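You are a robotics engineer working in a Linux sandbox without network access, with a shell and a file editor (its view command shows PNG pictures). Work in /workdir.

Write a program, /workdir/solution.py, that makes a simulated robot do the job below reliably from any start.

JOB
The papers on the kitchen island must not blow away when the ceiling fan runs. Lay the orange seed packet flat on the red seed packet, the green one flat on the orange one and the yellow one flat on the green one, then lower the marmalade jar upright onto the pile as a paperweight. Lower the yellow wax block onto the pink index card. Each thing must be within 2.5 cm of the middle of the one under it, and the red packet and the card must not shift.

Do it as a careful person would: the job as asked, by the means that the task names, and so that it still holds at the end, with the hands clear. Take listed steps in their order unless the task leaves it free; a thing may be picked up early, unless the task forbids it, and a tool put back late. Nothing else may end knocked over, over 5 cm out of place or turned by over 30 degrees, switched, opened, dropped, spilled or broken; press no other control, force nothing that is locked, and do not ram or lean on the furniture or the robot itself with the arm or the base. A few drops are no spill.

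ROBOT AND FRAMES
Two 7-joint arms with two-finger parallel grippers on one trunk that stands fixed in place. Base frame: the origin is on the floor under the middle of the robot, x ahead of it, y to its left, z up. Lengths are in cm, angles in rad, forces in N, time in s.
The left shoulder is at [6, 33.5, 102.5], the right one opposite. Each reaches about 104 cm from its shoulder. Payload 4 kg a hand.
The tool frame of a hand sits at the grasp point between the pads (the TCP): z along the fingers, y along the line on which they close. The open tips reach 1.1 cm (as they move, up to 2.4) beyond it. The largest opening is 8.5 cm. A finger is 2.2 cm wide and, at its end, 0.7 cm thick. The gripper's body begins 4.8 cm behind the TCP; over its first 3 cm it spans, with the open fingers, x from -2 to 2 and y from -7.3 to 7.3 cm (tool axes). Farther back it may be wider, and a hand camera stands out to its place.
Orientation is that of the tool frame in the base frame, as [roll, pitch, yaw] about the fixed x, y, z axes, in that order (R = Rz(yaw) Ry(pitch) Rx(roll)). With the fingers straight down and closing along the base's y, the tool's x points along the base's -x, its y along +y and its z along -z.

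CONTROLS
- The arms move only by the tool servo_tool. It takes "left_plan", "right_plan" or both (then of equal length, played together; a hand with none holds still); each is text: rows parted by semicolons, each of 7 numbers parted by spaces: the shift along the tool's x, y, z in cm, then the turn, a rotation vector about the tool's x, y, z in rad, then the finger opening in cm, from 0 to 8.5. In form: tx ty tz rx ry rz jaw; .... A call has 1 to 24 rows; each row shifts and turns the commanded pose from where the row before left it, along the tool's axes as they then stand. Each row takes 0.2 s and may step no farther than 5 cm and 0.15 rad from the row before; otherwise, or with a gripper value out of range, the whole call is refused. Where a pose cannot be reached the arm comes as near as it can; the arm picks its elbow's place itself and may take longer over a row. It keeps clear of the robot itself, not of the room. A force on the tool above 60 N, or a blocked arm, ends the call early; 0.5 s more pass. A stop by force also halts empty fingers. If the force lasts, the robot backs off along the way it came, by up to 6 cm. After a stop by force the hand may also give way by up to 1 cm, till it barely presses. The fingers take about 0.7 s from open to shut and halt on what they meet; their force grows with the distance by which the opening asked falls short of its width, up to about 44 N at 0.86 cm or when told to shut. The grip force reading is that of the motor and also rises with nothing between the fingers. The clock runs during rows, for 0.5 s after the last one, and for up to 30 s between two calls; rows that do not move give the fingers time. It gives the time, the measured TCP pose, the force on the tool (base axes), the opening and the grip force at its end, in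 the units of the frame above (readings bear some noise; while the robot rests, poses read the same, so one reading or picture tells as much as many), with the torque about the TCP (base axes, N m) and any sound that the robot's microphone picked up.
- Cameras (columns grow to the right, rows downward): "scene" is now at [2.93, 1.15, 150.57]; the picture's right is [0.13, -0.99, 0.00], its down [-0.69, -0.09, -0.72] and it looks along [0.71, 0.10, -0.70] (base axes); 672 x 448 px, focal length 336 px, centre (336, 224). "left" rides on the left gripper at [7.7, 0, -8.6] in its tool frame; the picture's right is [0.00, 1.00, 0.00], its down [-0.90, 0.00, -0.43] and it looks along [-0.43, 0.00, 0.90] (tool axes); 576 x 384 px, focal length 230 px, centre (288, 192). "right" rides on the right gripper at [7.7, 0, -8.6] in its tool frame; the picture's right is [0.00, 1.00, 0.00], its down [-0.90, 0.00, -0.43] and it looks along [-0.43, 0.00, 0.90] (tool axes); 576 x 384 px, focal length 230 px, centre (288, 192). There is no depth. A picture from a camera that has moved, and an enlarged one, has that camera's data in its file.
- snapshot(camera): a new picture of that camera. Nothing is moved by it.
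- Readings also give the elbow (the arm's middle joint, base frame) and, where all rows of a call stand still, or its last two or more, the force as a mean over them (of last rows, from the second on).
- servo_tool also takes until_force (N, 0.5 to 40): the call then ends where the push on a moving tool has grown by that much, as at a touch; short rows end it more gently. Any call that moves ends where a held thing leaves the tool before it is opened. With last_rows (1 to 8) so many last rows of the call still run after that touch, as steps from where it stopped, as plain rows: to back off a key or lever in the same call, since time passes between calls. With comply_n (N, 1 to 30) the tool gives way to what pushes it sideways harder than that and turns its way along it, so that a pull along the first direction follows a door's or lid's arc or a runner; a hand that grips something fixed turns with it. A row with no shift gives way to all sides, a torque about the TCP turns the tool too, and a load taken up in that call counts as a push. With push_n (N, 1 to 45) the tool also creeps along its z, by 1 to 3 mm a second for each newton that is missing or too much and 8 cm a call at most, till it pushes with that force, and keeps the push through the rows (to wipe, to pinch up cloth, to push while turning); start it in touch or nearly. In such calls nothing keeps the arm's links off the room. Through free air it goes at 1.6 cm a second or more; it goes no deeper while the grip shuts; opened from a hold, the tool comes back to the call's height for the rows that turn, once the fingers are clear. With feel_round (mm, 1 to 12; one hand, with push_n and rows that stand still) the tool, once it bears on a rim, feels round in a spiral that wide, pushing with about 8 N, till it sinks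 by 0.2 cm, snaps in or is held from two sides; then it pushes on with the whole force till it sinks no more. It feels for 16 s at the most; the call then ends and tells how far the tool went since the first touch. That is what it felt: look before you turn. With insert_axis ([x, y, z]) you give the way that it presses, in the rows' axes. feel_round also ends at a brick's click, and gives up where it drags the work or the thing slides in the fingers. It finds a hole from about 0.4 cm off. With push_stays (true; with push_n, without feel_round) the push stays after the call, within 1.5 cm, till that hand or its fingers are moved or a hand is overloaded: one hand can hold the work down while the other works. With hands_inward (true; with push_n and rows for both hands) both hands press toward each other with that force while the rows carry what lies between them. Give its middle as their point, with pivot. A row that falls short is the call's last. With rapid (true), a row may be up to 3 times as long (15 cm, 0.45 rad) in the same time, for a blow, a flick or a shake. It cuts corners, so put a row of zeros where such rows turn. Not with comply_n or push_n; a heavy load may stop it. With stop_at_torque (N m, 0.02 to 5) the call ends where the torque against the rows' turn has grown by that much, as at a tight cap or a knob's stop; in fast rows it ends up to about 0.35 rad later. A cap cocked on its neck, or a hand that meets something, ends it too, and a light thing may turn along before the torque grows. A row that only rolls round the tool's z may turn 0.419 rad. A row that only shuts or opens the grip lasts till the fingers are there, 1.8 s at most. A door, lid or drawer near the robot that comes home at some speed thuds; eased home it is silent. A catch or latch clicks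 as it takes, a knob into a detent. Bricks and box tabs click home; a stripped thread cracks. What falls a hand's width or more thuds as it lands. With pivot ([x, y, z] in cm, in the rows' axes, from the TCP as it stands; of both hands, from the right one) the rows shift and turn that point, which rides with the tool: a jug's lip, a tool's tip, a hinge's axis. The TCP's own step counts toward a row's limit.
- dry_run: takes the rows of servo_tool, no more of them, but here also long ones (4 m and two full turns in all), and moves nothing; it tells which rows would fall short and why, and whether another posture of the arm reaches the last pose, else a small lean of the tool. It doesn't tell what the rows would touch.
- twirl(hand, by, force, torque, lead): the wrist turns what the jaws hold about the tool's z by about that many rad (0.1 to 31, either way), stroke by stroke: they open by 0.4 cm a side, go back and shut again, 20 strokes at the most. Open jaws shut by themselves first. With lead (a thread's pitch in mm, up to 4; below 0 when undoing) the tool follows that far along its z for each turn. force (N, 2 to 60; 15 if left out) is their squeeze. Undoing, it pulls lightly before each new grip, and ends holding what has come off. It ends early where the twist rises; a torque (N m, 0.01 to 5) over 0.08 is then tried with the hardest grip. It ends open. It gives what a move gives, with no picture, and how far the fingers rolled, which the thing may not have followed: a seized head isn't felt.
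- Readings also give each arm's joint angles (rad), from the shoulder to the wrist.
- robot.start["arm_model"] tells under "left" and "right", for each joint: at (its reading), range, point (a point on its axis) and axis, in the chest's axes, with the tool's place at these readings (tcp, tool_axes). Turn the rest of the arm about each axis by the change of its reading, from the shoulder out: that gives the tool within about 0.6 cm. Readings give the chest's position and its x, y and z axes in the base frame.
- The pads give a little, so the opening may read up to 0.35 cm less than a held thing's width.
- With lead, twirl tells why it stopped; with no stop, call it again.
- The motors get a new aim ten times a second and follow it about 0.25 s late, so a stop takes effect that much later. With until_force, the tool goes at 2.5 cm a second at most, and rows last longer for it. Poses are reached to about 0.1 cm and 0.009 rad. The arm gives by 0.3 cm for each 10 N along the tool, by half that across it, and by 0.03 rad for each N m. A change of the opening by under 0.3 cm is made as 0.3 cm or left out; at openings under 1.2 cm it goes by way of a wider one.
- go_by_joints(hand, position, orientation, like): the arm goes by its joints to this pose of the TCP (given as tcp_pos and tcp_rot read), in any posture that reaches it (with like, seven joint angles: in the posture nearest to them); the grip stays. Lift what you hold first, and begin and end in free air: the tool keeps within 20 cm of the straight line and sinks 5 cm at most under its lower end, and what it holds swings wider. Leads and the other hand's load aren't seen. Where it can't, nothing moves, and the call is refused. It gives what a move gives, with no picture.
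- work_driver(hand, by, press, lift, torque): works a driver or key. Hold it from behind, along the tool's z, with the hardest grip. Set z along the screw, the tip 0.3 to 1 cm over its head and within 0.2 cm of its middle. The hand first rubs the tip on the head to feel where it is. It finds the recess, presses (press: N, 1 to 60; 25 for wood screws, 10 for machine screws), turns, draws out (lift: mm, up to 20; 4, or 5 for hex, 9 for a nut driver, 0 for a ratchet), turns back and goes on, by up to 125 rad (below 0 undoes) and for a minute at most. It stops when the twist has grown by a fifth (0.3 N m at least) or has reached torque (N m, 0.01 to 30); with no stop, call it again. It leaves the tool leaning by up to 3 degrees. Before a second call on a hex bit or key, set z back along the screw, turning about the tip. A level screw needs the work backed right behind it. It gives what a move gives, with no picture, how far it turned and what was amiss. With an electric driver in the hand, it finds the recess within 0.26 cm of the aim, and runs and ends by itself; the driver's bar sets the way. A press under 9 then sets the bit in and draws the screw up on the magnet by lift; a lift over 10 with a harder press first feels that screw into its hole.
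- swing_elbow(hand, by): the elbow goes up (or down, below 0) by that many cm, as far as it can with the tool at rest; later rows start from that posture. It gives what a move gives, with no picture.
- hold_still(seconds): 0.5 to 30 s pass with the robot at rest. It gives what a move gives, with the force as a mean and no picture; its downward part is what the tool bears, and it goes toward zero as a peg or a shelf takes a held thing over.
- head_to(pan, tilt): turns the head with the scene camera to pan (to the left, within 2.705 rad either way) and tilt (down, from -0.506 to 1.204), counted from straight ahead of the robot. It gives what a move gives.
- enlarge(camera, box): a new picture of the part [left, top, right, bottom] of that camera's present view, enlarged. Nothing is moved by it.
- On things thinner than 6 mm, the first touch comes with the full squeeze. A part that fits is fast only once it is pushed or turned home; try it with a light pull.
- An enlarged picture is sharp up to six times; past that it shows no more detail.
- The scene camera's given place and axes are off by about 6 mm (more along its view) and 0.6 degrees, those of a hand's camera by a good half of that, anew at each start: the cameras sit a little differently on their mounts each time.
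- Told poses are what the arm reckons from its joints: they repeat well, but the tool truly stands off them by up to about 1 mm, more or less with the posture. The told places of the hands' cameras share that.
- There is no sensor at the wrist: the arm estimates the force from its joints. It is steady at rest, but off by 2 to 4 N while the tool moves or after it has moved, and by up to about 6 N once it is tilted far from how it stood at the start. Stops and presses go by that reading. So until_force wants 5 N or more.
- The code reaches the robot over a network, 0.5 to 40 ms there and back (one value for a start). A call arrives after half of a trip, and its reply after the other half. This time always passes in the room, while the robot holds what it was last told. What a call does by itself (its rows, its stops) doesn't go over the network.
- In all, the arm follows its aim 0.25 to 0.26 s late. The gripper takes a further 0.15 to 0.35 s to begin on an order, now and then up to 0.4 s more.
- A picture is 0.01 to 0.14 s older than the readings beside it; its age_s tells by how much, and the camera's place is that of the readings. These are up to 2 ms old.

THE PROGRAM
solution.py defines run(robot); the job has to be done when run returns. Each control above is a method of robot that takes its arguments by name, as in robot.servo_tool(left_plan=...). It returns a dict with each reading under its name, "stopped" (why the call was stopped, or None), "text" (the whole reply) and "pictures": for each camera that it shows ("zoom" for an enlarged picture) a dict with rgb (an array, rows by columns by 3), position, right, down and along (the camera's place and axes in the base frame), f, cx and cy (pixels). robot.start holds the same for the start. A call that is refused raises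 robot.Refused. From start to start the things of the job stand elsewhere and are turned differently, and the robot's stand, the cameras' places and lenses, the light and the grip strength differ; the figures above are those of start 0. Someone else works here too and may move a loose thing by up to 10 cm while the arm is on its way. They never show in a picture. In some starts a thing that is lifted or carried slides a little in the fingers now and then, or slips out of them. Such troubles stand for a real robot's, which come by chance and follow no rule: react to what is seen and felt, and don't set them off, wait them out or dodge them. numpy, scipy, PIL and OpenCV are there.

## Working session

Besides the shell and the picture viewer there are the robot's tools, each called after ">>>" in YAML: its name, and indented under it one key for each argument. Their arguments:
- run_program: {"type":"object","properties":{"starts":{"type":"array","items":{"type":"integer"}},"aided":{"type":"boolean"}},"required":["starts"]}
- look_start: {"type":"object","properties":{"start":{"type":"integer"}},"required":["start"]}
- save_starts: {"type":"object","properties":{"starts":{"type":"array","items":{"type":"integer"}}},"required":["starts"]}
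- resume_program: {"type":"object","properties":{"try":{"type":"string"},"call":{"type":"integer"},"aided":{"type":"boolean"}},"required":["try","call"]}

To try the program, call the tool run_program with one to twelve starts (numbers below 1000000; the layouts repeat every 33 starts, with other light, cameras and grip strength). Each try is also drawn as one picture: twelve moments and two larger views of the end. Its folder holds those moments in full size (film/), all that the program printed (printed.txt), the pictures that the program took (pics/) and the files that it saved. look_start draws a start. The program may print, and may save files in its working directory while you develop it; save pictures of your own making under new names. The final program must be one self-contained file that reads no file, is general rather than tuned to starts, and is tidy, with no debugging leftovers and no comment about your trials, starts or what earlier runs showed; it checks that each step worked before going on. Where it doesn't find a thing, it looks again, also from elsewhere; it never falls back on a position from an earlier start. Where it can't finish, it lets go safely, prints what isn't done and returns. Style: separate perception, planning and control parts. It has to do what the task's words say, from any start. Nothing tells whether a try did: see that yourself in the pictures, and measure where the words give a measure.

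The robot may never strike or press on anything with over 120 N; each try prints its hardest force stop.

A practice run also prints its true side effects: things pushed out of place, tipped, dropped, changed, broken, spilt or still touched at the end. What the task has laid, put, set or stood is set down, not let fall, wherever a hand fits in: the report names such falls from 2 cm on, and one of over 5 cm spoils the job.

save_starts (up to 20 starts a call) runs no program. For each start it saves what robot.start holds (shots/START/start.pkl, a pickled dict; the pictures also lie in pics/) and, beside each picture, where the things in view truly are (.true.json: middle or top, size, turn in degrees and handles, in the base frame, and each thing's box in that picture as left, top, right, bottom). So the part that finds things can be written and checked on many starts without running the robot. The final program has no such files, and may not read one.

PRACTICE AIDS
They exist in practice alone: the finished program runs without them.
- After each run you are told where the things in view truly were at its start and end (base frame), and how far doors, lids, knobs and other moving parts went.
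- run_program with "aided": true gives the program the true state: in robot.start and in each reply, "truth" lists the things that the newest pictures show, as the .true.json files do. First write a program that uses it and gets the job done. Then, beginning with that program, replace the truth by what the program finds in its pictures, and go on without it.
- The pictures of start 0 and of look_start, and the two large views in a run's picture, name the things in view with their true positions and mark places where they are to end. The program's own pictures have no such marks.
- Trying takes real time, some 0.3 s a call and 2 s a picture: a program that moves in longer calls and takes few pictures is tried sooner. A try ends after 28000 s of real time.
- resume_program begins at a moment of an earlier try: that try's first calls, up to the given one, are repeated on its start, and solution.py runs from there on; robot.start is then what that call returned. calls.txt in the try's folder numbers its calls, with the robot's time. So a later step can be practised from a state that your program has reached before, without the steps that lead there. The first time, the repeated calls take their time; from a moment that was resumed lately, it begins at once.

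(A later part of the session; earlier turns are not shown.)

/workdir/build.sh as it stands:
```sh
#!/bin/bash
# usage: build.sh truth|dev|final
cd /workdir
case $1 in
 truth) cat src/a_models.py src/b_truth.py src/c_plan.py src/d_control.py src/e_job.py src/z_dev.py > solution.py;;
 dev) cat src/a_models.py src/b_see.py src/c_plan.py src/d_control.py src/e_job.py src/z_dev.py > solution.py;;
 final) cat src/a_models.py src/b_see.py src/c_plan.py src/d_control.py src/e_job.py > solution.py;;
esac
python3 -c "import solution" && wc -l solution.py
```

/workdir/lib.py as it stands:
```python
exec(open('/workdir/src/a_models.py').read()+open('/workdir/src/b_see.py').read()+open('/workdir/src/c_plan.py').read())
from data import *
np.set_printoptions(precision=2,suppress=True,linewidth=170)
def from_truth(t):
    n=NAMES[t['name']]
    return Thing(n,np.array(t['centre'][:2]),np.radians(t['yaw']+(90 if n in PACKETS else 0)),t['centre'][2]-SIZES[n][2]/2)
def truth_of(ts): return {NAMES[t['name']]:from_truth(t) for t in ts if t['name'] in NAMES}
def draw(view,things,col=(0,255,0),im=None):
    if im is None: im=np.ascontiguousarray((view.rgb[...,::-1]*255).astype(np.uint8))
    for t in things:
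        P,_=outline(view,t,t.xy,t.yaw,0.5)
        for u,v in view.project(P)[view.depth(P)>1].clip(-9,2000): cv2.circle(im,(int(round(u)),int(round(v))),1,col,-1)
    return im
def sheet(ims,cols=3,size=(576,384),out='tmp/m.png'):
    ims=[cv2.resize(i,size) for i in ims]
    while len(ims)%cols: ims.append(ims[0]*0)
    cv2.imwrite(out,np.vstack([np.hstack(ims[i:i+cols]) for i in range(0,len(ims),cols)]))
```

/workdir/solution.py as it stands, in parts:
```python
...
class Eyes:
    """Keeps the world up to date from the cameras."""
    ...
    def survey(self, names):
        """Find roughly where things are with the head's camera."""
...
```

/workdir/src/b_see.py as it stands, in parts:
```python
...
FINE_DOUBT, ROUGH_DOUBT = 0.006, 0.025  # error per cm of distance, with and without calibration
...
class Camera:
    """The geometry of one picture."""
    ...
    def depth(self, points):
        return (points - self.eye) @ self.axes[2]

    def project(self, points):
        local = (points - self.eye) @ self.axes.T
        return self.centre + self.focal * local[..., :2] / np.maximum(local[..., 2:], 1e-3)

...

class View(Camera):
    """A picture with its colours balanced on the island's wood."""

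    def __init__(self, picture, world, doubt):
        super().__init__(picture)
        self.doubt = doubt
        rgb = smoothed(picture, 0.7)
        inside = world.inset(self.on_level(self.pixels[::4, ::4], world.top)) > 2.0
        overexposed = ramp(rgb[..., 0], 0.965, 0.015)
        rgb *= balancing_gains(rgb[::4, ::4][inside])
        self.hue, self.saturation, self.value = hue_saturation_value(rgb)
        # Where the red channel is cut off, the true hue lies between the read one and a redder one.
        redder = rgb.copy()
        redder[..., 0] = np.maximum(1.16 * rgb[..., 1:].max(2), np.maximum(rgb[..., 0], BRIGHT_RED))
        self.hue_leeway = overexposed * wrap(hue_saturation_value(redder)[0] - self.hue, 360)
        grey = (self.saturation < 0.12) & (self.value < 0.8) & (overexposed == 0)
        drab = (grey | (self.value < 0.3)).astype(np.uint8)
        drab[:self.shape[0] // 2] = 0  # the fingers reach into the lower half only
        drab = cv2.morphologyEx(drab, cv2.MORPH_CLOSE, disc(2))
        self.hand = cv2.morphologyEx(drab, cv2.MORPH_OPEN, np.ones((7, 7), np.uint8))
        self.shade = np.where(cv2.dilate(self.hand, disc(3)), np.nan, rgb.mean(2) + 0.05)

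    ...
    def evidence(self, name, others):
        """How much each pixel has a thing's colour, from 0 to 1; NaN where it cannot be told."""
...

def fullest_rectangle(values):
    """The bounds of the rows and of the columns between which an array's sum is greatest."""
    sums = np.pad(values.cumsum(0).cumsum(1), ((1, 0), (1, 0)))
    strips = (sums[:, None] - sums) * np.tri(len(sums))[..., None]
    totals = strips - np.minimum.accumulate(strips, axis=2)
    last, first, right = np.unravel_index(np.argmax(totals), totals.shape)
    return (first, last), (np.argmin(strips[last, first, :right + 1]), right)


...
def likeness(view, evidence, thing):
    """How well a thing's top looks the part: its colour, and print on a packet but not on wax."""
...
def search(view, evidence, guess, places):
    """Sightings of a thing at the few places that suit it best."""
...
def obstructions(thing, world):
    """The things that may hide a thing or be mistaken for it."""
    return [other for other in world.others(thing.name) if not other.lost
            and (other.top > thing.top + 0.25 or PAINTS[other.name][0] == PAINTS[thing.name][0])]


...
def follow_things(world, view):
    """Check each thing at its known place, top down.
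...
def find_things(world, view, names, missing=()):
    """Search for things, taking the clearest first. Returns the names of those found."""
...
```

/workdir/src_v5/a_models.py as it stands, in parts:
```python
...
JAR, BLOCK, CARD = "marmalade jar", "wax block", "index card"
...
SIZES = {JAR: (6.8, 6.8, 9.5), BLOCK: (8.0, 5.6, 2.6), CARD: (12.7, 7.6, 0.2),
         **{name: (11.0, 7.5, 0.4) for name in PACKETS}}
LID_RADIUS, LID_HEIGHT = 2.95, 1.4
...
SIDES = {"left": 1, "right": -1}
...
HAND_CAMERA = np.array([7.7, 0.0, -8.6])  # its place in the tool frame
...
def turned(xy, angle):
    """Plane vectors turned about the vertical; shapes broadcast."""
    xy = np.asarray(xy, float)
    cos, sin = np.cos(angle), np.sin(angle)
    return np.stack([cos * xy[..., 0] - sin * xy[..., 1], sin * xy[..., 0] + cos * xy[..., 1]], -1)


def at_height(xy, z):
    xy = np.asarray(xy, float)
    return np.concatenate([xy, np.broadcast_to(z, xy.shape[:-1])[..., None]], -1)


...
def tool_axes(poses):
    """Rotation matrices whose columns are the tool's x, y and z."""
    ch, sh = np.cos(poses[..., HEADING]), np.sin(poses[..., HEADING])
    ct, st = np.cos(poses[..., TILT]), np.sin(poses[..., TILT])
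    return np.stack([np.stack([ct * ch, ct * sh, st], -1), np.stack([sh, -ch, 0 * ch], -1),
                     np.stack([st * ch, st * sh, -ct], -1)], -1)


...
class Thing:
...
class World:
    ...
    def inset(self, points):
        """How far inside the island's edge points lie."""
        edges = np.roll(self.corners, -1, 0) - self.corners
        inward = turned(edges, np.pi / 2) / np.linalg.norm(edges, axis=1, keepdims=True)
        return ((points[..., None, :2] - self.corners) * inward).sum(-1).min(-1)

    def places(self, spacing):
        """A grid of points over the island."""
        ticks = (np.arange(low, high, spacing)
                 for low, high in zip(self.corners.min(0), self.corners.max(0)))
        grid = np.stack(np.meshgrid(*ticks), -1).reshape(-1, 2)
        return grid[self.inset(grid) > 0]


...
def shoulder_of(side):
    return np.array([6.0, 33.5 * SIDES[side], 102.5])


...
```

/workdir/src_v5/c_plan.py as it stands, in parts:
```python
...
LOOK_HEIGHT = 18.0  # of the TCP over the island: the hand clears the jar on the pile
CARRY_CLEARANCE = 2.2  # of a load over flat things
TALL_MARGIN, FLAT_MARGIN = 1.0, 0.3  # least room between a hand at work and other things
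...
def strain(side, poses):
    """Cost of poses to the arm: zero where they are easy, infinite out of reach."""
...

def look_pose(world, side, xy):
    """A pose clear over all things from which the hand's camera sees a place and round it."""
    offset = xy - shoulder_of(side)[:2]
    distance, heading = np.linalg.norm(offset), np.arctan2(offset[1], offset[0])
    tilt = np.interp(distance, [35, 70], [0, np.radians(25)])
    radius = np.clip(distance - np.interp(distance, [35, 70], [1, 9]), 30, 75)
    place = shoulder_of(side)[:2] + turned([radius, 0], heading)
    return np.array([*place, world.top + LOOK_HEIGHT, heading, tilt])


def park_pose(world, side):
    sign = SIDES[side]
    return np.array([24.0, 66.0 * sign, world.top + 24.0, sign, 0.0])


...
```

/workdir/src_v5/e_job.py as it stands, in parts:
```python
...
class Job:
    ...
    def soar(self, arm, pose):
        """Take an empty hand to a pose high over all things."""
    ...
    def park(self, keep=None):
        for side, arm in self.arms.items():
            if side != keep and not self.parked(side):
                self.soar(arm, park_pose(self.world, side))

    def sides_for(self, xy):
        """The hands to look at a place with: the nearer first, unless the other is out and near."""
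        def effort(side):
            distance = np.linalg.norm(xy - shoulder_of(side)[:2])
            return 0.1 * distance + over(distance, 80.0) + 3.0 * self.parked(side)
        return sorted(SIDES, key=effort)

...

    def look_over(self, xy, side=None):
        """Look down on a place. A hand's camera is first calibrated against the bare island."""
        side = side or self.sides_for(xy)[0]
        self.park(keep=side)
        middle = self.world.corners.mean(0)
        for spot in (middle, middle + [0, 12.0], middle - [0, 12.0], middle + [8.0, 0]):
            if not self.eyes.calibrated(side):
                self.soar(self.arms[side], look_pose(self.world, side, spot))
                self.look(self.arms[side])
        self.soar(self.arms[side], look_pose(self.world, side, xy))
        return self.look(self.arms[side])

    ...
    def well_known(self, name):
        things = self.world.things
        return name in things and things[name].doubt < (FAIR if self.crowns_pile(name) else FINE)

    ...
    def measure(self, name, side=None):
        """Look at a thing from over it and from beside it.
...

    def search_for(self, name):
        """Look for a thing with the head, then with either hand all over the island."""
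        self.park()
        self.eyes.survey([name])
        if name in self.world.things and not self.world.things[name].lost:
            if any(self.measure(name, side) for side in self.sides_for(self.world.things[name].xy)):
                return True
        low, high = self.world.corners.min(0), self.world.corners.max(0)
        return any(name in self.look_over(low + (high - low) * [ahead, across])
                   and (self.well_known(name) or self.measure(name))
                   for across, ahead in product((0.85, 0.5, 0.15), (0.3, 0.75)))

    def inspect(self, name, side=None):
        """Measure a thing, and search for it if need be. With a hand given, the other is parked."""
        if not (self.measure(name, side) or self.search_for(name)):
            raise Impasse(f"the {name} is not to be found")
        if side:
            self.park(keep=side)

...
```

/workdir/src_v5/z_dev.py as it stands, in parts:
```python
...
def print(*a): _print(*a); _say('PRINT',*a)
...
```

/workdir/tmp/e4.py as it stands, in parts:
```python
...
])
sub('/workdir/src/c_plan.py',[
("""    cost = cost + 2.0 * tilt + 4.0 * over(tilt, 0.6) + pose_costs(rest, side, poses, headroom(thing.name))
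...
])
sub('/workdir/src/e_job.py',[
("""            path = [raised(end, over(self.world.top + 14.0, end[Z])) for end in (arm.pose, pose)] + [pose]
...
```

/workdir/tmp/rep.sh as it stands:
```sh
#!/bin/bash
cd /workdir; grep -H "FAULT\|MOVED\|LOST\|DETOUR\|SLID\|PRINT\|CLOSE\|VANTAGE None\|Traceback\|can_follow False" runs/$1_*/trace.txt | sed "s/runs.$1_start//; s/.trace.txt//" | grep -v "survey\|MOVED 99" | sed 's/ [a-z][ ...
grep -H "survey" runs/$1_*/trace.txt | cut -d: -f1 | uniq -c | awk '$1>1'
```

View /workdir/tmp/m.png

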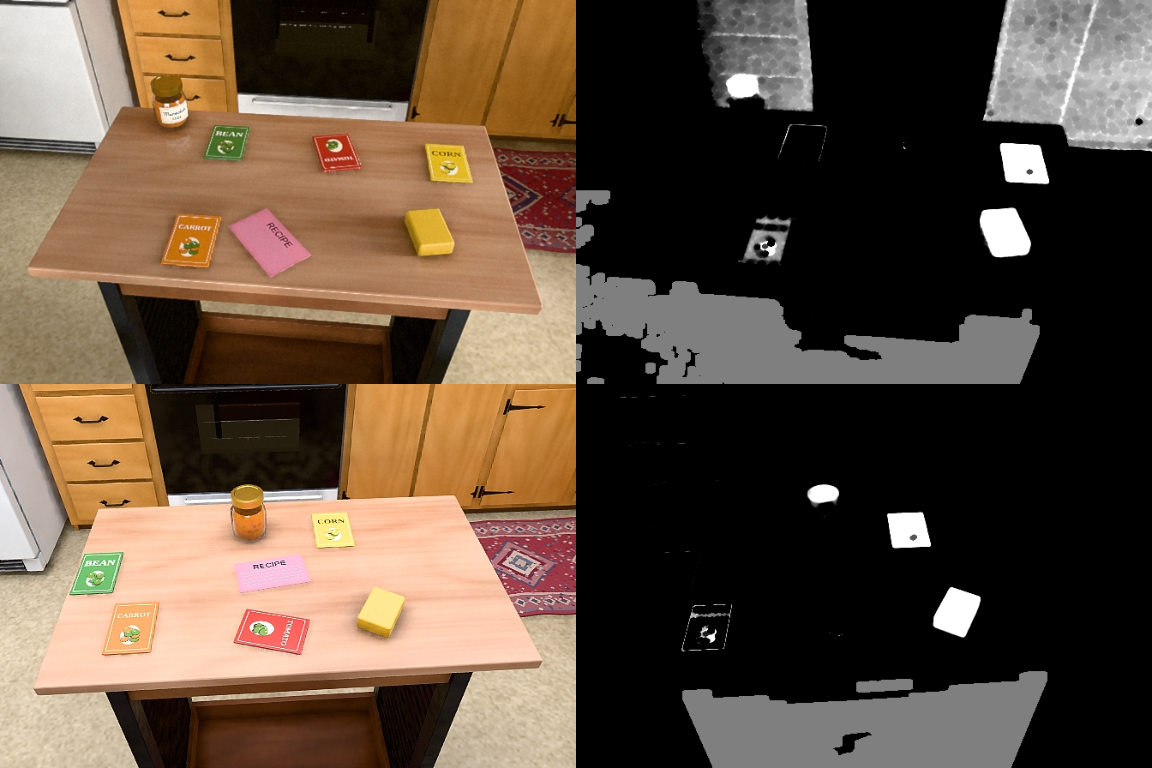

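```bash
cd /workdir && cat > tmp/cover.py <<'E'
import sys; sys.path.insert(0,'.')
from lib import *
C={}
for f in sorted(glob.glob('runs/03[016]*/log.pkl')+glob.glob('runs/02[023]*/log.pkl')):
    s=int(f.split('start')[1].split('/')[0])%33
    if s not in C or '031' in f: C[s]=pickle.load(open(f,'rb'))[-1]['world']['corners']
CAM=np.array([[0,1,0],[-.9,0,-.43],[-.43,0,.9]])
def cam(pose):
    A=tool_axes(pose); ax=CAM@A.T
    return Camera(dict(position=pose[:3]+A@HAND_CAMERA,right=ax[0],down=ax[1],along=ax[2],f=230,cx=288,cy=192,rgb=np.zeros((384,576,1))))
def share(c,P):
    u,v=np.moveaxis(c.project(P),-1,0); a=np.abs(u-288)
    finger=(v>215)&(a>70)&(a<125+(v-215)*1.5)|(v>335)
    return ((u>8)&(u<568)&(v>8)&(v<376)&~finger&(c.depth(P)>1)).mean(-1)
for name,A,B in [('old',(.85,.5,.15),(.3,.75)),('3x3',(.85,.5,.15),(.2,.55,.95)),('3x3b',(.9,.5,.1),(.2,.6,1.)),('4x2',(.9,.63,.37,.1),(.3,.95)),('4x3',(.9,.63,.37,.1),(.2,.6,1.))]:
    out=[];st=0
    for s,c in C.items():
        if c is None: continue
        w=World(88.,c); lo,hi=c.min(0),c.max(0); G=w.places(2.); G=G[w.inset(G)>2.5]
        lid=at_height(G[:,None]+turned([LID_RADIUS,0],np.arange(16)*np.pi/8),97.5); flat=at_height(G[:,None]+turned([5.,0],np.arange(16)*np.pi/8),88.3)
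        n=np.zeros((2,len(G)))
        for a,b in product(A,B):
            xy=lo+(hi-lo)*[b,a]; side=min(SIDES,key=lambda k:np.linalg.norm(xy-shoulder_of(k)[:2])); p=look_pose(w,side,xy); k=cam(p); st=max(st,strain(side,p))
            n+=[share(k,lid)>.85,share(k,flat)>.85]
        out.append([(n[0]==0).mean(),(n[0]<2).mean(),(n[1]==0).mean(),(n[1]<2).mean()])
    print(name,len(out),'lid none/once, flat none/once: mean',np.mean(out,0).round(3),'max',np.max(out,0),'strain',round(float(st),2))
E
python3 tmp/cover.py; python3 - <<'E'
import sys; sys.path.insert(0,'/workdir')
from lib import *
for d in ('030_start2106','030_start2013'):
    L=pickle.load(open(f'runs/{d}/log.pkl','rb')); e=L[3]; w=World(88.,e['world']['corners']); v=View(dict(e['pic'],rgb=cv2.imdecode(e['png'],1)),w,ROUGH_DOUBT)
    find_things(w,v,set(SIZES)); t=Thing(JAR,np.zeros(2),0,88.,np.inf); ev=v.evidence(JAR,obstructions(t,w))
    print(w.corners.ravel(),[(s.thing.xy,round(float(s.shown),2),round(float(s.match),2),round(float(likeness(v,ev,s.thing)),2)) for s in search(v,ev,t,w.places(.8))], L[-12]['world']['things'][JAR]['xy'], L[8]['world']['things'].get(JAR))
E
```

```text
old 31 lid none/once, flat none/once: mean [0.23 0.81 0.05 0.42] max [0.32 0.97 0.12 0.74] strain 0.3
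3x3 31 lid none/once, flat none/once: mean [0.12 0.68 0.01 0.21] max [0.27 0.92 0.09 0.55] strain 0.3
3x3b 31 lid none/once, flat none/once: mean [0.16 0.75 0.02 0.27] max [0.3  0.93 0.09 0.63] strain 0.3
4x2 31 lid none/once, flat none/once: mean [0.28 0.68 0.1  0.42] max [0.39 0.91 0.19 0.69] strain 0.3
4x3 31 lid none/once, flat none/once: mean [0.08 0.46 0.01 0.12] max [0.24 0.77 0.08 0.33] strain 0.3
[ 47. -43.  93. -43.  93.  34.  47.  34.] [(array([82.96,  2.26]), 1.0, 0.53, 1.0)] [57.25 -1.41] {'name': 'marmalade jar', 'xy': array([82.79,  2.29]), 'yaw': np.float64(-1.825537021631184e-15), 'z': 88.0, 'doubt': np.float64(0.3186826330315016)}
[ 50. -32.  95. -32.  95.  44.  50.  44.] [(array([91.21, 32.46]), 1.0, 0.51, 1.0), (array([49.67, 18.3 ]), 1.0, 0.17, 0.61), (array([87.89, 21.13]), 1.0, 0.3, 0.76), (array([ 87.53, -17.64]), 1.0, 0.25, 0.78)] [82.52 -1.19] None
```

```bash
cd /workdir && python3 - <<'E'
p='src/c_plan.py'; s=open(p).read()
old=s[s.index("def look_pose"):s.index("def park_pose")]
new='''def look_pose(world, side, xy, height=LOOK_HEIGHT):
    """A pose clear over all things from which the hand's camera sees a place and round it."""
    offset = xy - shoulder_of(side)[:2]
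    distance, heading = np.linalg.norm(offset), np.arctan2(offset[1], offset[0])
    tilt = np.interp(distance, [35, 70], [0, np.radians(25)])
    reach = np.interp(height, [LOOK_HEIGHT, SEARCH_HEIGHT], [75, 67])
    radius = np.clip(distance - np.interp(distance, [35, 70], [1, 9]), 30, reach)
    place = shoulder_of(side)[:2] + turned([radius, 0], heading)
    return np.array([*place, world.top + height, heading, tilt])


'''
s=s.replace(old,new)
s=s.replace('''CARRY_CLEARANCE = 2.2''','''SEARCH_HEIGHT = 30.0  # the same for a wide view
CARRY_CLEARANCE = 2.2''',1)
open(p,'w').write(s)
s=open('tmp/cover.py').read()
s=s.replace(s[s.index("for name,A,B in"):s.index("    out=[]")],"for name,A,B,H in [('3x2',(.85,.5,.15),(.3,.75),[30]),('3x2b',(.85,.5,.15),(.25,.85),[30]),('3x2c',(.85,.5,.15),(.35,.9),[30]),('3x3',(.85,.5,.15),(.2,.55,.9),[30]),('3x3two',(.85,.5,.15),(.2,.55,.9),[30,18]),('3x2two',(.85,.5,.15),(.3,.85),[30,18])]:\n")
s=s.replace("for a,b in product(A,B)","for a,b,h in product(A,B,H)").replace("look_pose(w,side,xy)","look_pose(w,side,xy,h)")
open('tmp/cover.py','w').write(s)
E
python3 tmp/cover.py
```

```text
3x2 31 lid none/once, flat none/once: mean [0.01 0.16 0.   0.05] max [0.17 0.41 0.05 0.16] strain 0.24
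3x2b 31 lid none/once, flat none/once: mean [0.03 0.23 0.01 0.09] max [0.18 0.55 0.05 0.29] strain 0.24
3x2c 31 lid none/once, flat none/once: mean [0.02 0.21 0.   0.08] max [0.17 0.49 0.04 0.24] strain 0.24
3x3 31 lid none/once, flat none/once: mean [0.01 0.03 0.   0.01] max [0.17 0.19 0.04 0.05] strain 0.24
3x3two 31 lid none/once, flat none/once: mean [0.01 0.02 0.   0.  ] max [0.17 0.19 0.04 0.05] strain 0.3
3x2two 31 lid none/once, flat none/once: mean [0.02 0.1  0.   0.02] max [0.17 0.24 0.05 0.07] strain 0.3
```

```bash
cd /workdir && python3 - <<'E'
p='src/e_job.py'; s=open(p).read()
def sub(a,b):
    global s
    assert s.count(a)==1,a; s=s.replace(a,b)
sub("def look_over(self, xy, side=None):","def look_over(self, xy, side=None, height=LOOK_HEIGHT):")
sub("        self.soar(self.arms[side], look_pose(self.world, side, xy))\n","        self.soar(self.arms[side], look_pose(self.world, side, xy, height))\n")
old=s[s.index("    def search_for"):s.index("    def inspect")]
new='''    def search_for(self, name):
        """Look for a thing with the head, then with either hand all over the island."""
        self.park()
        self.eyes.survey([name])
        things = self.world.things
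        if name in things and not things[name].lost:
            if any(self.measure(name, side) for side in self.sides_for(things[name].xy)):
                return True
            things[name].doubt = np.inf
        low, high = self.world.corners.min(0), self.world.corners.max(0)
        return any(name in self.look_over(low + (high - low) * [ahead, across], height=height)
                   and (self.well_known(name) or self.measure(name))
                   for height in (SEARCH_HEIGHT, LOOK_HEIGHT)
                   for across, ahead in product((0.85, 0.5, 0.15), (0.2, 0.55, 0.9)))

'''
sub(old,new); open(p,'w').write(s)
E
grep -n "self.things = \|\.things = \|things=" src/*.py; cat tmp/inject.sh; ls tmp/faults_*; cat > tmp/faults_nosurvey.py <<'E'
Eyes.survey=lambda s,n:None
E
tmp/inject.sh tmp/faults_nosurvey.py; grep -n "Eyes.survey=" solution.py
```

```text
src/a_models.py:164:        resting = replace(self, things={})
src/a_models.py:170:        return replace(self, things={**self.things, thing.name: thing})
src/a_models.py:173:        return replace(self, things={k: v for k, v in self.things.items() if k not in names})
src/b_see.py:407:        fresh = replace(self.world, things={})
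src/z_dev.py:18:        world=dict(top=j.world.top,corners=j.world.corners,things={n:dict(vars(t)) for n,t in copy.deepcopy(j.world.things).items()}),
#!/bin/bash
cd /workdir; ./build.sh dev >/dev/null
python3 - "$1" <<'P'
import sys
s=open('solution.py').read().replace('#FAULTS',open(sys.argv[1]).read()); open('solution.py','w').write(s)
P
python3 -c "import solution"
tmp/faults_base.py
tmp/faults_blind.py
tmp/faults_drop.py
1783:Eyes.survey=lambda s,n:None
```

>>> run_program:
  starts: [5018,5016,308,5005,5024,311,5013,306]

```text
start 5018: the program ran to its end; ended at 241 s after 170 calls; force stops 0; side effects: none; picture: runs/037_start5018/film.png
truly, at the start (base frame, cm): carrot seed packet middle [56.4, 32.8, 88.2], turned -90.0 degrees; tomato seed packet middle [59.7, 41.0, 88.2], turned 87.0 degrees; bean seed packet middle [78.3, 34.7, 88.2], turned -90.0 degrees; corn seed packet middle [66.2, 9.4, 88.2], turned -90.0 degrees; marmalade jar middle [86.2, 14.2, 92.7], turned -93.0 degrees; beeswax block middle [80.8, -3.2, 89.3], turned -162.0 degrees; batch card middle [55.0, 18.8, 88.1], turned 18.0 degrees
truly, at the end (base frame, cm): carrot seed packet middle [59.9, 41.0, 88.6], turned -93.0 degrees; tomato seed packet middle [59.8, 41.0, 88.2], turned 88.0 degrees; bean seed packet middle [59.8, 40.9, 89.0], turned -93.0 degrees; corn seed packet middle [59.5, 40.8, 89.4], turned -93.0 degrees; marmalade jar middle [59.5, 41.1, 94.3], turned -93.0 degrees; beeswax block middle [54.9, 18.7, 89.5], turned -162.0 degrees; batch card middle [55.0, 18.8, 88.1], turned 18.0 degrees

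start 5016: the program ran to its end; ended at 307 s after 205 calls; force stops 0; side effects: none; picture: runs/037_start5016/film.png
truly, at the start (base frame, cm): carrot seed packet middle [58.0, 21.4, 88.2], turned -90.0 degrees; tomato seed packet middle [82.9, -1.1, 88.2], turned 104.0 degrees; bean seed packet middle [84.0, 20.3, 88.2], turned -90.0 degrees; corn seed packet middle [81.6, -22.1, 88.2], turned -90.0 degrees; marmalade jar middle [90.0, 32.8, 92.7], turned -55.0 degrees; beeswax block middle [62.2, -16.3, 89.3], turned -168.0 degrees; batch card middle [58.9, 9.2, 88.1], turned -140.0 degrees
truly, at the end (base frame, cm): carrot seed packet middle [82.7, -1.2, 88.6], turned -76.0 degrees; tomato seed packet middle [83.1, -1.2, 88.2], turned 104.0 degrees; bean seed packet middle [82.5, -1.0, 89.0], turned -103.0 degrees; corn seed packet middle [82.5, -1.0, 89.4], turned -90.0 degrees; marmalade jar middle [82.3, -1.0, 94.3], turned -75.0 degrees; beeswax block middle [58.9, 9.2, 89.5], turned -140.0 degrees; batch card middle [58.9, 9.2, 88.1], turned -140.0 degrees
Setback: the green packet slipped out of the fingers
Setback: the green packet slipped out of the fingers

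start 308: the program ran to its end; ended at 276 s after 180 calls; force stops 0; side effects: none; picture: runs/037_start308/film.png
truly, at the start (base frame, cm): carrot seed packet middle [69.9, 30.5, 88.2], turned -90.0 degrees; tomato seed packet middle [77.5, 7.3, 88.2], turned -2.0 degrees; bean seed packet middle [89.4, 40.5, 88.2], turned -90.0 degrees; corn seed packet middle [91.6, -28.5, 88.2], turned -90.0 degrees; marmalade jar middle [90.0, 25.9, 92.7], turned -101.0 degrees; beeswax block middle [64.5, -23.6, 89.3], turned -6.0 degrees; batch card middle [89.5, -0.5, 88.1], turned 83.0 degrees
truly, at the end (base frame, cm): tomato seed packet middle [77.5, 7.3, 88.2], turned -2.0 degrees; bean seed packet middle [77.5, 7.3, 89.0], turned -105.0 degrees; corn seed packet middle [77.6, 7.3, 89.4], turned -75.0 degrees; marmalade jar middle [77.4, 7.4, 94.3], turned -101.0 degrees; beeswax block middle [89.8, -0.4, 89.5], turned 45.0 degrees; batch card middle [89.5, -0.5, 88.1], turned 83.0 degrees
Setback: the yellow packet slipped out of the fingers

start 5005: the program ran to its end; ended at 252 s after 164 calls; force stops 0; side effects: none; picture: runs/037_start5005/film.png
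truly, at the start (base frame, cm): carrot seed packet middle [62.6, 27.1, 88.2], turned -90.0 degrees; tomato seed packet middle [58.6, 12.1, 88.2], turned -64.0 degrees; bean seed packet middle [91.0, 29.2, 88.2], turned -90.0 degrees; corn seed packet middle [83.5, -24.3, 88.2], turned -90.0 degrees; marmalade jar middle [88.4, 2.3, 92.7], turned 34.0 degrees; beeswax block middle [69.5, -30.1, 89.3], turned 60.0 degrees; batch card middle [60.5, -12.3, 88.1], turned -105.0 degrees
truly, at the end (base frame, cm): carrot seed packet middle [58.5, 12.2, 88.6], turned -64.0 degrees; tomato seed packet middle [58.7, 12.1, 88.2], turned -64.0 degrees; bean seed packet middle [58.5, 12.2, 89.0], turned -64.0 degrees; corn seed packet middle [58.5, 12.1, 89.4], turned -64.0 degrees; marmalade jar middle [58.4, 12.0, 94.3], turned 34.0 degrees; beeswax block middle [60.5, -12.4, 89.5], turned 75.0 degrees; batch card middle [60.5, -12.3, 88.1], turned -105.0 degrees

start 5024: the program ran to its end; ended at 245 s after 171 calls; force stops 0; side effects: none; picture: runs/037_start5024/film.png
truly, at the start (base frame, cm): carrot seed packet middle [64.9, 17.3, 88.2], turned -90.0 degrees; tomato seed packet middle [76.6, 14.2, 88.2], turned -101.0 degrees; bean seed packet middle [77.9, 35.6, 88.2], turned -90.0 degrees; corn seed packet middle [76.3, -6.9, 88.2], turned -90.0 degrees; marmalade jar middle [88.9, 11.7, 92.7], turned -37.0 degrees; beeswax block middle [75.5, -32.2, 89.3], turned -140.0 degrees; batch card middle [59.9, -29.9, 88.1], turned -110.0 degrees
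truly, at the end (base frame, cm): carrot seed packet middle [76.5, 14.2, 88.6], turned -101.0 degrees; tomato seed packet middle [76.7, 14.1, 88.2], turned -101.0 degrees; bean seed packet middle [76.3, 14.3, 89.0], turned -102.0 degrees; corn seed packet middle [76.1, 14.2, 89.4], turned -102.0 degrees; marmalade jar middle [75.9, 14.2, 94.3], turned -21.0 degrees; beeswax block middle [59.8, -29.9, 89.5], turned -111.0 degrees; batch card middle [59.9, -29.9, 88.1], turned -110.0 degrees

start 311: the program ran to its end; ended at 248 s after 171 calls; force stops 0; side effects: none; picture: runs/037_start311/film.png
truly, at the start (base frame, cm): carrot seed packet middle [28.3, 36.6, 88.2], turned -90.0 degrees; tomato seed packet middle [31.7, 12.0, 88.2], turned 107.0 degrees; bean seed packet middle [54.0, 35.0, 88.2], turned -90.0 degrees; corn seed packet middle [48.6, -7.7, 88.2], turned -90.0 degrees; marmalade jar middle [49.4, 9.3, 92.7], turned 108.0 degrees; beeswax block middle [43.0, -27.4, 89.3], turned -97.0 degrees; batch card middle [31.2, -18.4, 88.1], turned -79.0 degrees
truly, at the end (base frame, cm): tomato seed packet middle [31.7, 11.9, 88.2], turned 107.0 degrees; bean seed packet middle [31.5, 12.2, 89.0], turned -73.0 degrees; corn seed packet middle [31.7, 11.6, 89.4], turned -73.0 degrees; marmalade jar middle [31.8, 11.4, 94.3], turned 108.0 degrees; beeswax block middle [31.2, -18.6, 89.5], turned -79.0 degrees; batch card middle [31.2, -18.4, 88.1], turned -79.0 degrees
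Setback: the yellow packet slipped out of the fingers
Setback: the wax block slipped out of the fingers

start 5013: the program ran to its end; ended at 275 s after 196 calls; force stops 0; side effects: none; picture: runs/037_start5013/film.png
truly, at the start (base frame, cm): carrot seed packet middle [74.1, 9.2, 88.2], turned -90.0 degrees; tomato seed packet middle [48.0, 4.2, 88.2], turned -48.0 degrees; bean seed packet middle [75.3, 0.5, 88.2], turned -90.0 degrees; corn seed packet middle [64.4, -25.1, 88.2], turned -90.0 degrees; marmalade jar middle [76.9, -32.9, 92.7], turned -43.0 degrees; beeswax block middle [70.7, -49.8, 89.3], turned -4.0 degrees; batch card middle [50.0, -39.9, 88.1], turned 141.0 degrees
truly, at the end (base frame, cm): carrot seed packet middle [48.1, 4.2, 88.6], turned -75.0 degrees; tomato seed packet middle [48.1, 4.2, 88.2], turned -48.0 degrees; bean seed packet middle [48.1, 4.2, 89.0], turned -75.0 degrees; corn seed packet middle [48.1, 4.1, 89.4], turned -74.0 degrees; marmalade jar middle [48.2, 3.8, 94.3], turned -43.0 degrees; beeswax block middle [50.0, -39.9, 89.5], turned -39.0 degrees; batch card middle [50.0, -39.9, 88.1], turned 141.0 degrees
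Setback: the green packet is not to be seen where it was

start 306: the program ran to its end; ended at 326 s after 231 calls; force stops 0; side effects: none; picture: runs/037_start306/film.png
truly, at the start (base frame, cm): carrot seed packet middle [62.1, 50.0, 88.2], turned -90.0 degrees; tomato seed packet middle [52.8, 32.9, 88.2], turned -109.0 degrees; bean seed packet middle [77.5, 35.7, 88.2], turned -90.0 degrees; corn seed packet middle [78.0, 6.0, 88.2], turned -90.0 degrees; marmalade jar middle [75.0, 24.9, 92.7], turned 99.0 degrees; beeswax block middle [72.3, -13.2, 89.3], turned 164.0 degrees; batch card middle [48.7, 0.9, 88.1], turned 74.0 degrees
truly, at the end (base frame, cm): carrot seed packet middle [52.7, 33.1, 88.6], turned -110.0 degrees; tomato seed packet middle [52.9, 32.9, 88.2], turned -109.0 degrees; bean seed packet middle [53.0, 33.2, 89.0], turned -110.0 degrees; corn seed packet middle [52.7, 33.3, 89.4], turned -110.0 degrees; marmalade jar middle [52.7, 33.3, 94.3], turned 105.0 degrees; beeswax block middle [48.7, 0.9, 89.5], turned -105.0 degrees; batch card middle [48.7, 0.9, 88.1], turned 74.0 degrees
Setback: the green packet slipped out of the fingers
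Setback: the green packet slipped out of the fingers
Setback: the marmalade jar slid down in the fingers
Setback: the wax block slipped out of the fingers
```

```bash
cd /workdir && tmp/rep.sh 037 | grep -v "MOVED\|CLOSE" | head -30; grep -h "ADVANCE wax" runs/037_start308/trace.txt runs/037_start311/trace.txt | cut -c1-150; cat > tmp/maskreg.py <<'E'
import sys; sys.path.insert(0,'.')
from lib import *
from multiprocessing import Pool
import copy
src=open('src/b_see.py').read(); cls=src[src.index('class View'):src.index('def fullest_rectangle')].replace('class View','class OldView').replace('drab[:self.shape[0] // 2] = 0','pass'); exec(cls)
def one(f):
    L=pickle.load(open(f,'rb')); out=[]; n=0
    for k,e in enumerate(L):
        if e['cam'] not in SIDES: continue
        p=dict(e['pic'],rgb=cv2.imdecode(e['png'],1)); r=[]
        mk=lambda:World(e['world']['top'],e['world']['corners'],{m:Thing(m,b['xy'],b['yaw'],b['z'],b['doubt']) for m,b in e['world']['things'].items()})
        V=[C(p,mk(),.006) for C in (OldView,View)]; n+=1
        if (V[0].hand==V[1].hand).all(): continue
        for v in V:
            w=mk(); s,m=follow_things(w,v); fo=find_things(w,v,set(SIZES)-s,m); r.append((s|fo,m-fo,w))
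        d=max([np.linalg.norm(t.xy-r[1][2].things[m].xy) for m,t in r[0][2].things.items() if m in r[1][2].things],default=0)
        if r[0][:2]!=r[1][:2] or d>.3: out.append((f[5:-8],k,'lost sight',r[0][0]-r[1][0],'gained',r[1][0]-r[0][0],'newly missing',r[1][1]-r[0][1],round(float(d),2)))
    return n,out
R=Pool(2).map(one,sorted(glob.glob('runs/02[023]*/log.pkl')+glob.glob('runs/03*/log.pkl')))
print(sum(r[0] for r in R)); 
for r in R:
    for o in r[1]: print(*o)
E
OMP_NUM_THREADS=1 timeout 560 python3 tmp/maskreg.py | sed 's/set()/-/g' | head -50
```

```text
306: 100.2 PRINT Setback: the green packet slipped out of the fingers
306: 124.6 PRINT Setback: the green packet slipped out of the fingers
306: 204.3 PRINT Setback: the marmalade jar slid down in the fingers
306: 281.3 PRINT Setback: the wax block slipped out of the fingers
308: 142.7 PRINT Setback: the yellow packet slipped out of the fingers
311: 134.6 PRINT Setback: the yellow packet slipped out of the fingers
311: 209.8 PRINT Setback: the wax block slipped out of the fingers
5013: 138.7 PRINT Setback: the green packet is not to be seen where it was
5013: 141.6 look #27 r gre(LOST)
5016: 120.4 PRINT Setback: the green packet slipped out of the fingers
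5016: 137.7 PRINT Setback: the green packet slipped out of the fingers
 234.8 ADVANCE wax block | ora 0.05 z0.4 gre 0.10 z0.8 yel 0.17 z1.2 mar 0.23 z1.6 wax 33.70 z0.0 | [ 64.65 -23.42] [89.46 -0.61]
 184.5 ADVANCE wax block | ora 0.15 z0.4 gre 0.16 z0.8 yel 0.72 z1.2 mar 0.21 z1.6 wax 14.85 z0.0 | [ 43.14 -27.56] [ 31.29 -18.6 ]
 214.4 ADVANCE wax block | ora 0.15 z0.4 gre 0.16 z0.8 yel 0.81 z1.2 mar 0.17 z1.6 wax 12.05 z0.0 | [ 43.16 -19.46] [ 31.15 -18.45]
2806
020_start245 40 lost sight - gained {'marmalade jar'} newly missing - 0.51
023_start218 44 lost sight - gained - newly missing - 0.36
023_start219 35 lost sight - gained {'index card'} newly missing - 0.18
023_start219 36 lost sight - gained {'index card'} newly missing - 0.0
030_start1010 36 lost sight - gained - newly missing - 0.74
031_start311 41 lost sight - gained {'marmalade jar'} newly missing - 0.5
037_start311 34 lost sight - gained - newly missing - 0.42
```

```bash
cd /workdir && ./build.sh final && awk 'length>100{print FILENAME": "FNR}' solution.py; grep -c "pickle\|_trace\|FAULT" solution.py; rm -rf src_v6; cp -r src src_v6; cp solution.py tmp/final_v6.py
```

```text
1709 solution.py
0
```

>>> run_program:
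  starts: [6001,6002,6003,6004,6005,6006,6007,6008,6009,6010,6011,6012]

```text
start 6001: the program ran to its end; ended at 309 s after 215 calls; force stops 0; side effects: none; picture: runs/038_start6001/film.png
truly, at the start (base frame, cm): carrot seed packet middle [71.6, 41.8, 88.2], turned -90.0 degrees; tomato seed packet middle [68.3, 13.7, 88.2], turned 97.0 degrees; bean seed packet middle [89.4, 41.7, 88.2], turned -90.0 degrees; corn seed packet middle [82.6, -21.8, 88.2], turned -90.0 degrees; marmalade jar middle [85.8, 32.6, 92.7], turned 94.0 degrees; beeswax block middle [60.4, -12.2, 89.3], turned -110.0 degrees; batch card middle [54.8, 4.7, 88.1], turned -64.0 degrees
truly, at the end (base frame, cm): carrot seed packet middle [68.1, 14.0, 88.6], turned -83.0 degrees; tomato seed packet middle [68.4, 13.9, 88.2], turned 98.0 degrees; bean seed packet middle [67.9, 14.1, 89.0], turned -83.0 degrees; corn seed packet middle [67.8, 14.0, 89.4], turned -83.0 degrees; marmalade jar middle [67.6, 14.1, 94.3], turned 99.0 degrees; beeswax block middle [54.9, 4.5, 89.5], turned -65.0 degrees; batch card middle [54.8, 4.7, 88.1], turned -64.0 degrees
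Setback: the orange packet slipped out of the fingers
Setback: the orange packet slipped out of the fingers

start 6002: the program ran to its end; ended at 246 s after 164 calls; force stops 0; side effects: none; picture: runs/038_start6002/film.png
truly, at the start (base frame, cm): carrot seed packet middle [48.8, 18.8, 88.2], turned -90.0 degrees; tomato seed packet middle [55.1, -5.5, 88.2], turned -31.0 degrees; bean seed packet middle [77.7, 20.8, 88.2], turned -90.0 degrees; corn seed packet middle [74.4, -47.2, 88.2], turned -90.0 degrees; marmalade jar middle [74.5, -7.7, 92.7], turned -94.0 degrees; beeswax block middle [44.8, -30.8, 89.3], turned 10.0 degrees; batch card middle [67.3, -31.7, 88.1], turned -88.0 degrees
truly, at the end (base frame, cm): carrot seed packet middle [55.1, -5.6, 88.6], turned -32.0 degrees; tomato seed packet middle [55.2, -5.5, 88.2], turned -31.0 degrees; bean seed packet middle [55.2, -5.5, 89.0], turned 148.0 degrees; corn seed packet middle [55.2, -5.7, 89.4], turned -31.0 degrees; marmalade jar middle [55.3, -5.6, 94.3], turned -94.0 degrees; beeswax block middle [67.4, -31.9, 89.5], turned 92.0 degrees; batch card middle [67.3, -31.7, 88.1], turned -88.0 degrees

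start 6003: the program ran to its end; ended at 291 s after 202 calls; force stops 0; side effects: none; picture: runs/038_start6003/film.png
truly, at the start (base frame, cm): carrot seed packet middle [74.1, 9.2, 88.2], turned -90.0 degrees; tomato seed packet middle [48.0, 4.2, 88.2], turned -48.0 degrees; bean seed packet middle [75.3, 0.5, 88.2], turned -90.0 degrees; corn seed packet middle [64.4, -25.1, 88.2], turned -90.0 degrees; marmalade jar middle [76.9, -32.9, 92.7], turned -43.0 degrees; beeswax block middle [70.7, -49.8, 89.3], turned -4.0 degrees; batch card middle [50.0, -39.9, 88.1], turned 141.0 degrees
truly, at the end (base frame, cm): carrot seed packet middle [47.9, 3.9, 88.6], turned -48.0 degrees; tomato seed packet middle [48.1, 4.2, 88.2], turned -48.0 degrees; bean seed packet middle [47.8, 3.8, 89.0], turned -47.0 degrees; corn seed packet middle [47.7, 3.6, 89.4], turned -47.0 degrees; marmalade jar middle [47.8, 3.7, 94.3], turned -39.0 degrees; beeswax block middle [50.0, -39.9, 89.5], turned -39.0 degrees; batch card middle [50.0, -39.9, 88.1], turned 141.0 degrees
Setback: the green packet slipped out of the fingers
Setback: the yellow packet slipped out of the fingers

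start 6004: the program ran to its end; ended at 214 s after 154 calls; force stops 0; side effects: none; picture: runs/038_start6004/film.png
truly, at the start (base frame, cm): carrot seed packet middle [31.2, 33.9, 88.2], turned -90.0 degrees; tomato seed packet middle [33.7, 20.9, 88.2], turned 44.0 degrees; bean seed packet middle [56.3, 33.7, 88.2], turned -90.0 degrees; corn seed packet middle [53.5, -6.4, 88.2], turned -90.0 degrees; marmalade jar middle [52.2, 7.4, 92.7], turned 55.0 degrees; beeswax block middle [45.9, -17.0, 89.3], turned -153.0 degrees; batch card middle [34.1, -3.9, 88.1], turned 28.0 degrees
truly, at the end (base frame, cm): carrot seed packet middle [33.7, 20.9, 88.6], turned -136.0 degrees; tomato seed packet middle [33.8, 20.8, 88.2], turned 44.0 degrees; bean seed packet middle [33.7, 21.1, 89.0], turned -137.0 degrees; corn seed packet middle [33.7, 21.2, 89.4], turned -138.0 degrees; marmalade jar middle [33.5, 20.9, 94.3], turned 55.0 degrees; beeswax block middle [34.3, -3.9, 89.5], turned -152.0 degrees; batch card middle [34.1, -3.9, 88.1], turned 28.0 degrees

start 6005: the program ran to its end; ended at 231 s after 153 calls; force stops 0; side effects: none; picture: runs/038_start6005/film.png
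truly, at the start (base frame, cm): carrot seed packet middle [52.4, 41.6, 88.2], turned -90.0 degrees; tomato seed packet middle [57.3, 15.9, 88.2], turned -65.0 degrees; bean seed packet middle [64.3, 41.4, 88.2], turned -90.0 degrees; corn seed packet middle [75.1, -9.8, 88.2], turned -90.0 degrees; marmalade jar middle [70.2, 31.8, 92.7], turned 104.0 degrees; beeswax block middle [58.8, -21.4, 89.3], turned -58.0 degrees; batch card middle [57.2, 3.4, 88.1], turned 10.0 degrees
truly, at the end (base frame, cm): carrot seed packet middle [57.3, 16.0, 88.6], turned -65.0 degrees; tomato seed packet middle [57.4, 15.9, 88.2], turned -65.0 degrees; bean seed packet middle [57.0, 15.9, 89.0], turned -66.0 degrees; corn seed packet middle [56.8, 15.7, 89.4], turned -66.0 degrees; marmalade jar middle [57.0, 15.8, 94.3], turned 104.0 degrees; beeswax block middle [57.1, 3.5, 89.5], turned -45.0 degrees; batch card middle [57.2, 3.4, 88.1], turned 10.0 degrees

start 6006: the program ran to its end; ended at 260 s after 167 calls; force stops 0; side effects: none; picture: runs/038_start6006/film.png
truly, at the start (base frame, cm): carrot seed packet middle [58.0, 21.4, 88.2], turned -90.0 degrees; tomato seed packet middle [82.9, -1.1, 88.2], turned 104.0 degrees; bean seed packet middle [84.0, 20.3, 88.2], turned -90.0 degrees; corn seed packet middle [81.6, -22.1, 88.2], turned -90.0 degrees; marmalade jar middle [90.0, 32.8, 92.7], turned -55.0 degrees; beeswax block middle [62.2, -16.3, 89.3], turned -168.0 degrees; batch card middle [58.9, 9.2, 88.1], turned -140.0 degrees
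truly, at the end (base frame, cm): carrot seed packet middle [82.9, -1.0, 88.6], turned -76.0 degrees; tomato seed packet middle [83.0, -1.1, 88.2], turned 104.0 degrees; bean seed packet middle [82.8, -0.9, 89.0], turned -105.0 degrees; corn seed packet middle [82.8, -0.9, 89.4], turned -75.0 degrees; marmalade jar middle [82.5, -0.8, 94.3], turned -55.0 degrees; beeswax block middle [58.9, 9.3, 89.5], turned -140.0 degrees; batch card middle [58.9, 9.2, 88.1], turned -140.0 degrees

start 6007: the program ran to its end; ended at 247 s after 159 calls; force stops 0; side effects: none; picture: runs/038_start6007/film.png
truly, at the start (base frame, cm): carrot seed packet middle [81.3, 26.5, 88.2], turned -90.0 degrees; tomato seed packet middle [58.3, 18.6, 88.2], turned 0.0 degrees; bean seed packet middle [76.8, 17.8, 88.2], turned -90.0 degrees; corn seed packet middle [83.4, -7.8, 88.2], turned -90.0 degrees; marmalade jar middle [87.1, 3.9, 92.7], turned 12.0 degrees; beeswax block middle [59.6, -35.8, 89.3], turned -24.0 degrees; batch card middle [70.2, -33.4, 88.1], turned 91.0 degrees
truly, at the end (base frame, cm): carrot seed packet middle [58.3, 18.5, 88.6], turned -179.0 degrees; tomato seed packet middle [58.3, 18.5, 88.2], turned 0.0 degrees; bean seed packet middle [58.3, 18.6, 89.0], turned -179.0 degrees; corn seed packet middle [58.2, 18.3, 89.4], turned 1.0 degrees; marmalade jar middle [58.4, 18.4, 94.3], turned 14.0 degrees; beeswax block middle [70.3, -33.1, 89.5], turned -89.0 degrees; batch card middle [70.2, -33.4, 88.1], turned 91.0 degrees

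start 6008: the program ran to its end; ended at 234 s after 167 calls; force stops 0; side effects: none; picture: runs/038_start6008/film.png
truly, at the start (base frame, cm): carrot seed packet middle [56.4, 32.8, 88.2], turned -90.0 degrees; tomato seed packet middle [59.7, 41.0, 88.2], turned 87.0 degrees; bean seed packet middle [78.3, 34.7, 88.2], turned -90.0 degrees; corn seed packet middle [66.2, 9.4, 88.2], turned -90.0 degrees; marmalade jar middle [86.2, 14.2, 92.7], turned -93.0 degrees; beeswax block middle [80.8, -3.2, 89.3], turned -162.0 degrees; batch card middle [55.0, 18.8, 88.1], turned 18.0 degrees
truly, at the end (base frame, cm): carrot seed packet middle [59.8, 40.9, 88.6], turned -93.0 degrees; tomato seed packet middle [59.7, 41.0, 88.2], turned 88.0 degrees; bean seed packet middle [59.7, 40.7, 89.0], turned -93.0 degrees; corn seed packet middle [59.6, 40.7, 89.4], turned -92.0 degrees; marmalade jar middle [59.5, 40.5, 94.3], turned -93.0 degrees; beeswax block middle [54.9, 18.8, 89.5], turned -161.0 degrees; batch card middle [55.0, 18.8, 88.1], turned 18.0 degrees

start 6009: the program ran to its end; ended at 244 s after 163 calls; force stops 0; side effects: none; picture: runs/038_start6009/film.png
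truly, at the start (base frame, cm): carrot seed packet middle [60.8, 19.8, 88.2], turned -90.0 degrees; tomato seed packet middle [79.3, 24.9, 88.2], turned -20.0 degrees; bean seed packet middle [74.7, 40.3, 88.2], turned -90.0 degrees; corn seed packet middle [68.5, -24.7, 88.2], turned -90.0 degrees; marmalade jar middle [75.1, 6.2, 92.7], turned 111.0 degrees; beeswax block middle [83.2, -20.8, 89.3], turned -101.0 degrees; batch card middle [54.7, -13.5, 88.1], turned 26.0 degrees
truly, at the end (base frame, cm): carrot seed packet middle [79.4, 24.7, 88.6], turned -60.0 degrees; tomato seed packet middle [79.4, 24.9, 88.2], turned -20.0 degrees; bean seed packet middle [79.1, 24.6, 89.0], turned -61.0 degrees; corn seed packet middle [78.8, 24.5, 89.4], turned -61.0 degrees; marmalade jar middle [78.8, 24.6, 94.3], turned 111.0 degrees; beeswax block middle [54.7, -13.6, 89.5], turned -119.0 degrees; batch card middle [54.7, -13.5, 88.1], turned 26.0 degrees

start 6010: the program ran to its end; ended at 237 s after 161 calls; force stops 0; side effects: none; picture: runs/038_start6010/film.png
truly, at the start (base frame, cm): carrot seed packet middle [57.4, 25.2, 88.2], turned -90.0 degrees; tomato seed packet middle [50.4, 2.7, 88.2], turned -174.0 degrees; bean seed packet middle [84.4, 29.8, 88.2], turned -90.0 degrees; corn seed packet middle [61.1, -1.8, 88.2], turned -90.0 degrees; marmalade jar middle [74.6, -2.0, 92.7], turned -104.0 degrees; beeswax block middle [83.1, -28.9, 89.3], turned -70.0 degrees; batch card middle [50.6, -16.1, 88.1], turned 31.0 degrees
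truly, at the end (base frame, cm): carrot seed packet middle [50.6, 2.6, 88.6], turned -174.0 degrees; tomato seed packet middle [50.5, 2.6, 88.2], turned -174.0 degrees; bean seed packet middle [50.6, 2.9, 89.0], turned -173.0 degrees; corn seed packet middle [50.5, 3.2, 89.4], turned -173.0 degrees; marmalade jar middle [50.4, 3.2, 94.3], turned -104.0 degrees; beeswax block middle [50.7, -16.1, 89.5], turned 31.0 degrees; batch card middle [50.6, -16.1, 88.1], turned 31.0 degrees

start 6011: the program ran to its end; ended at 264 s after 189 calls; force stops 0; side effects: none; picture: runs/038_start6011/film.png
truly, at the start (base frame, cm): carrot seed packet middle [63.3, 44.3, 88.2], turned -90.0 degrees; tomato seed packet middle [62.6, 29.4, 88.2], turned 108.0 degrees; bean seed packet middle [86.7, 36.4, 88.2], turned -90.0 degrees; corn seed packet middle [78.6, 20.2, 88.2], turned -90.0 degrees; marmalade jar middle [75.9, 8.0, 92.7], turned -163.0 degrees; beeswax block middle [73.9, -12.5, 89.3], turned 163.0 degrees; batch card middle [58.8, 4.3, 88.1], turned -12.0 degrees
truly, at the end (base frame, cm): carrot seed packet middle [62.4, 29.6, 88.6], turned -72.0 degrees; tomato seed packet middle [62.7, 29.4, 88.2], turned 109.0 degrees; bean seed packet middle [63.2, 29.8, 89.0], turned -72.0 degrees; corn seed packet middle [63.2, 29.7, 89.4], turned -71.0 degrees; marmalade jar middle [63.2, 29.7, 94.3], turned -166.0 degrees; beeswax block middle [58.7, 4.4, 89.5], turned 168.0 degrees; batch card middle [58.8, 4.3, 88.1], turned -12.0 degrees
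Setback: the green packet slipped out of the fingers

start 6012: the program ran to its end; ended at 244 s after 167 calls; force stops 0; side effects: none; picture: runs/038_start6012/film.png
truly, at the start (base frame, cm): carrot seed packet middle [45.3, 21.8, 88.2], turned -90.0 degrees; tomato seed packet middle [57.3, 17.2, 88.2], turned 72.0 degrees; bean seed packet middle [64.8, 36.5, 88.2], turned -90.0 degrees; corn seed packet middle [79.3, -0.9, 88.2], turned -90.0 degrees; marmalade jar middle [71.6, 9.0, 92.7], turned -172.0 degrees; beeswax block middle [68.8, -2.1, 89.3], turned 53.0 degrees; batch card middle [58.7, -1.5, 88.1], turned -79.0 degrees
truly, at the end (base frame, cm): carrot seed packet middle [57.4, 17.3, 88.6], turned -108.0 degrees; tomato seed packet middle [57.3, 17.2, 88.2], turned 72.0 degrees; bean seed packet middle [57.4, 17.4, 89.0], turned -108.0 degrees; corn seed packet middle [57.2, 17.3, 89.4], turned -105.0 degrees; marmalade jar middle [57.4, 17.3, 94.3], turned -172.0 degrees; beeswax block middle [58.7, -1.6, 89.5], turned 101.0 degrees; batch card middle [58.7, -1.5, 88.1], turned -79.0 degrees
Setback: the orange packet slipped out of the fingers
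Setback: the green packet slipped out of the fingers
```

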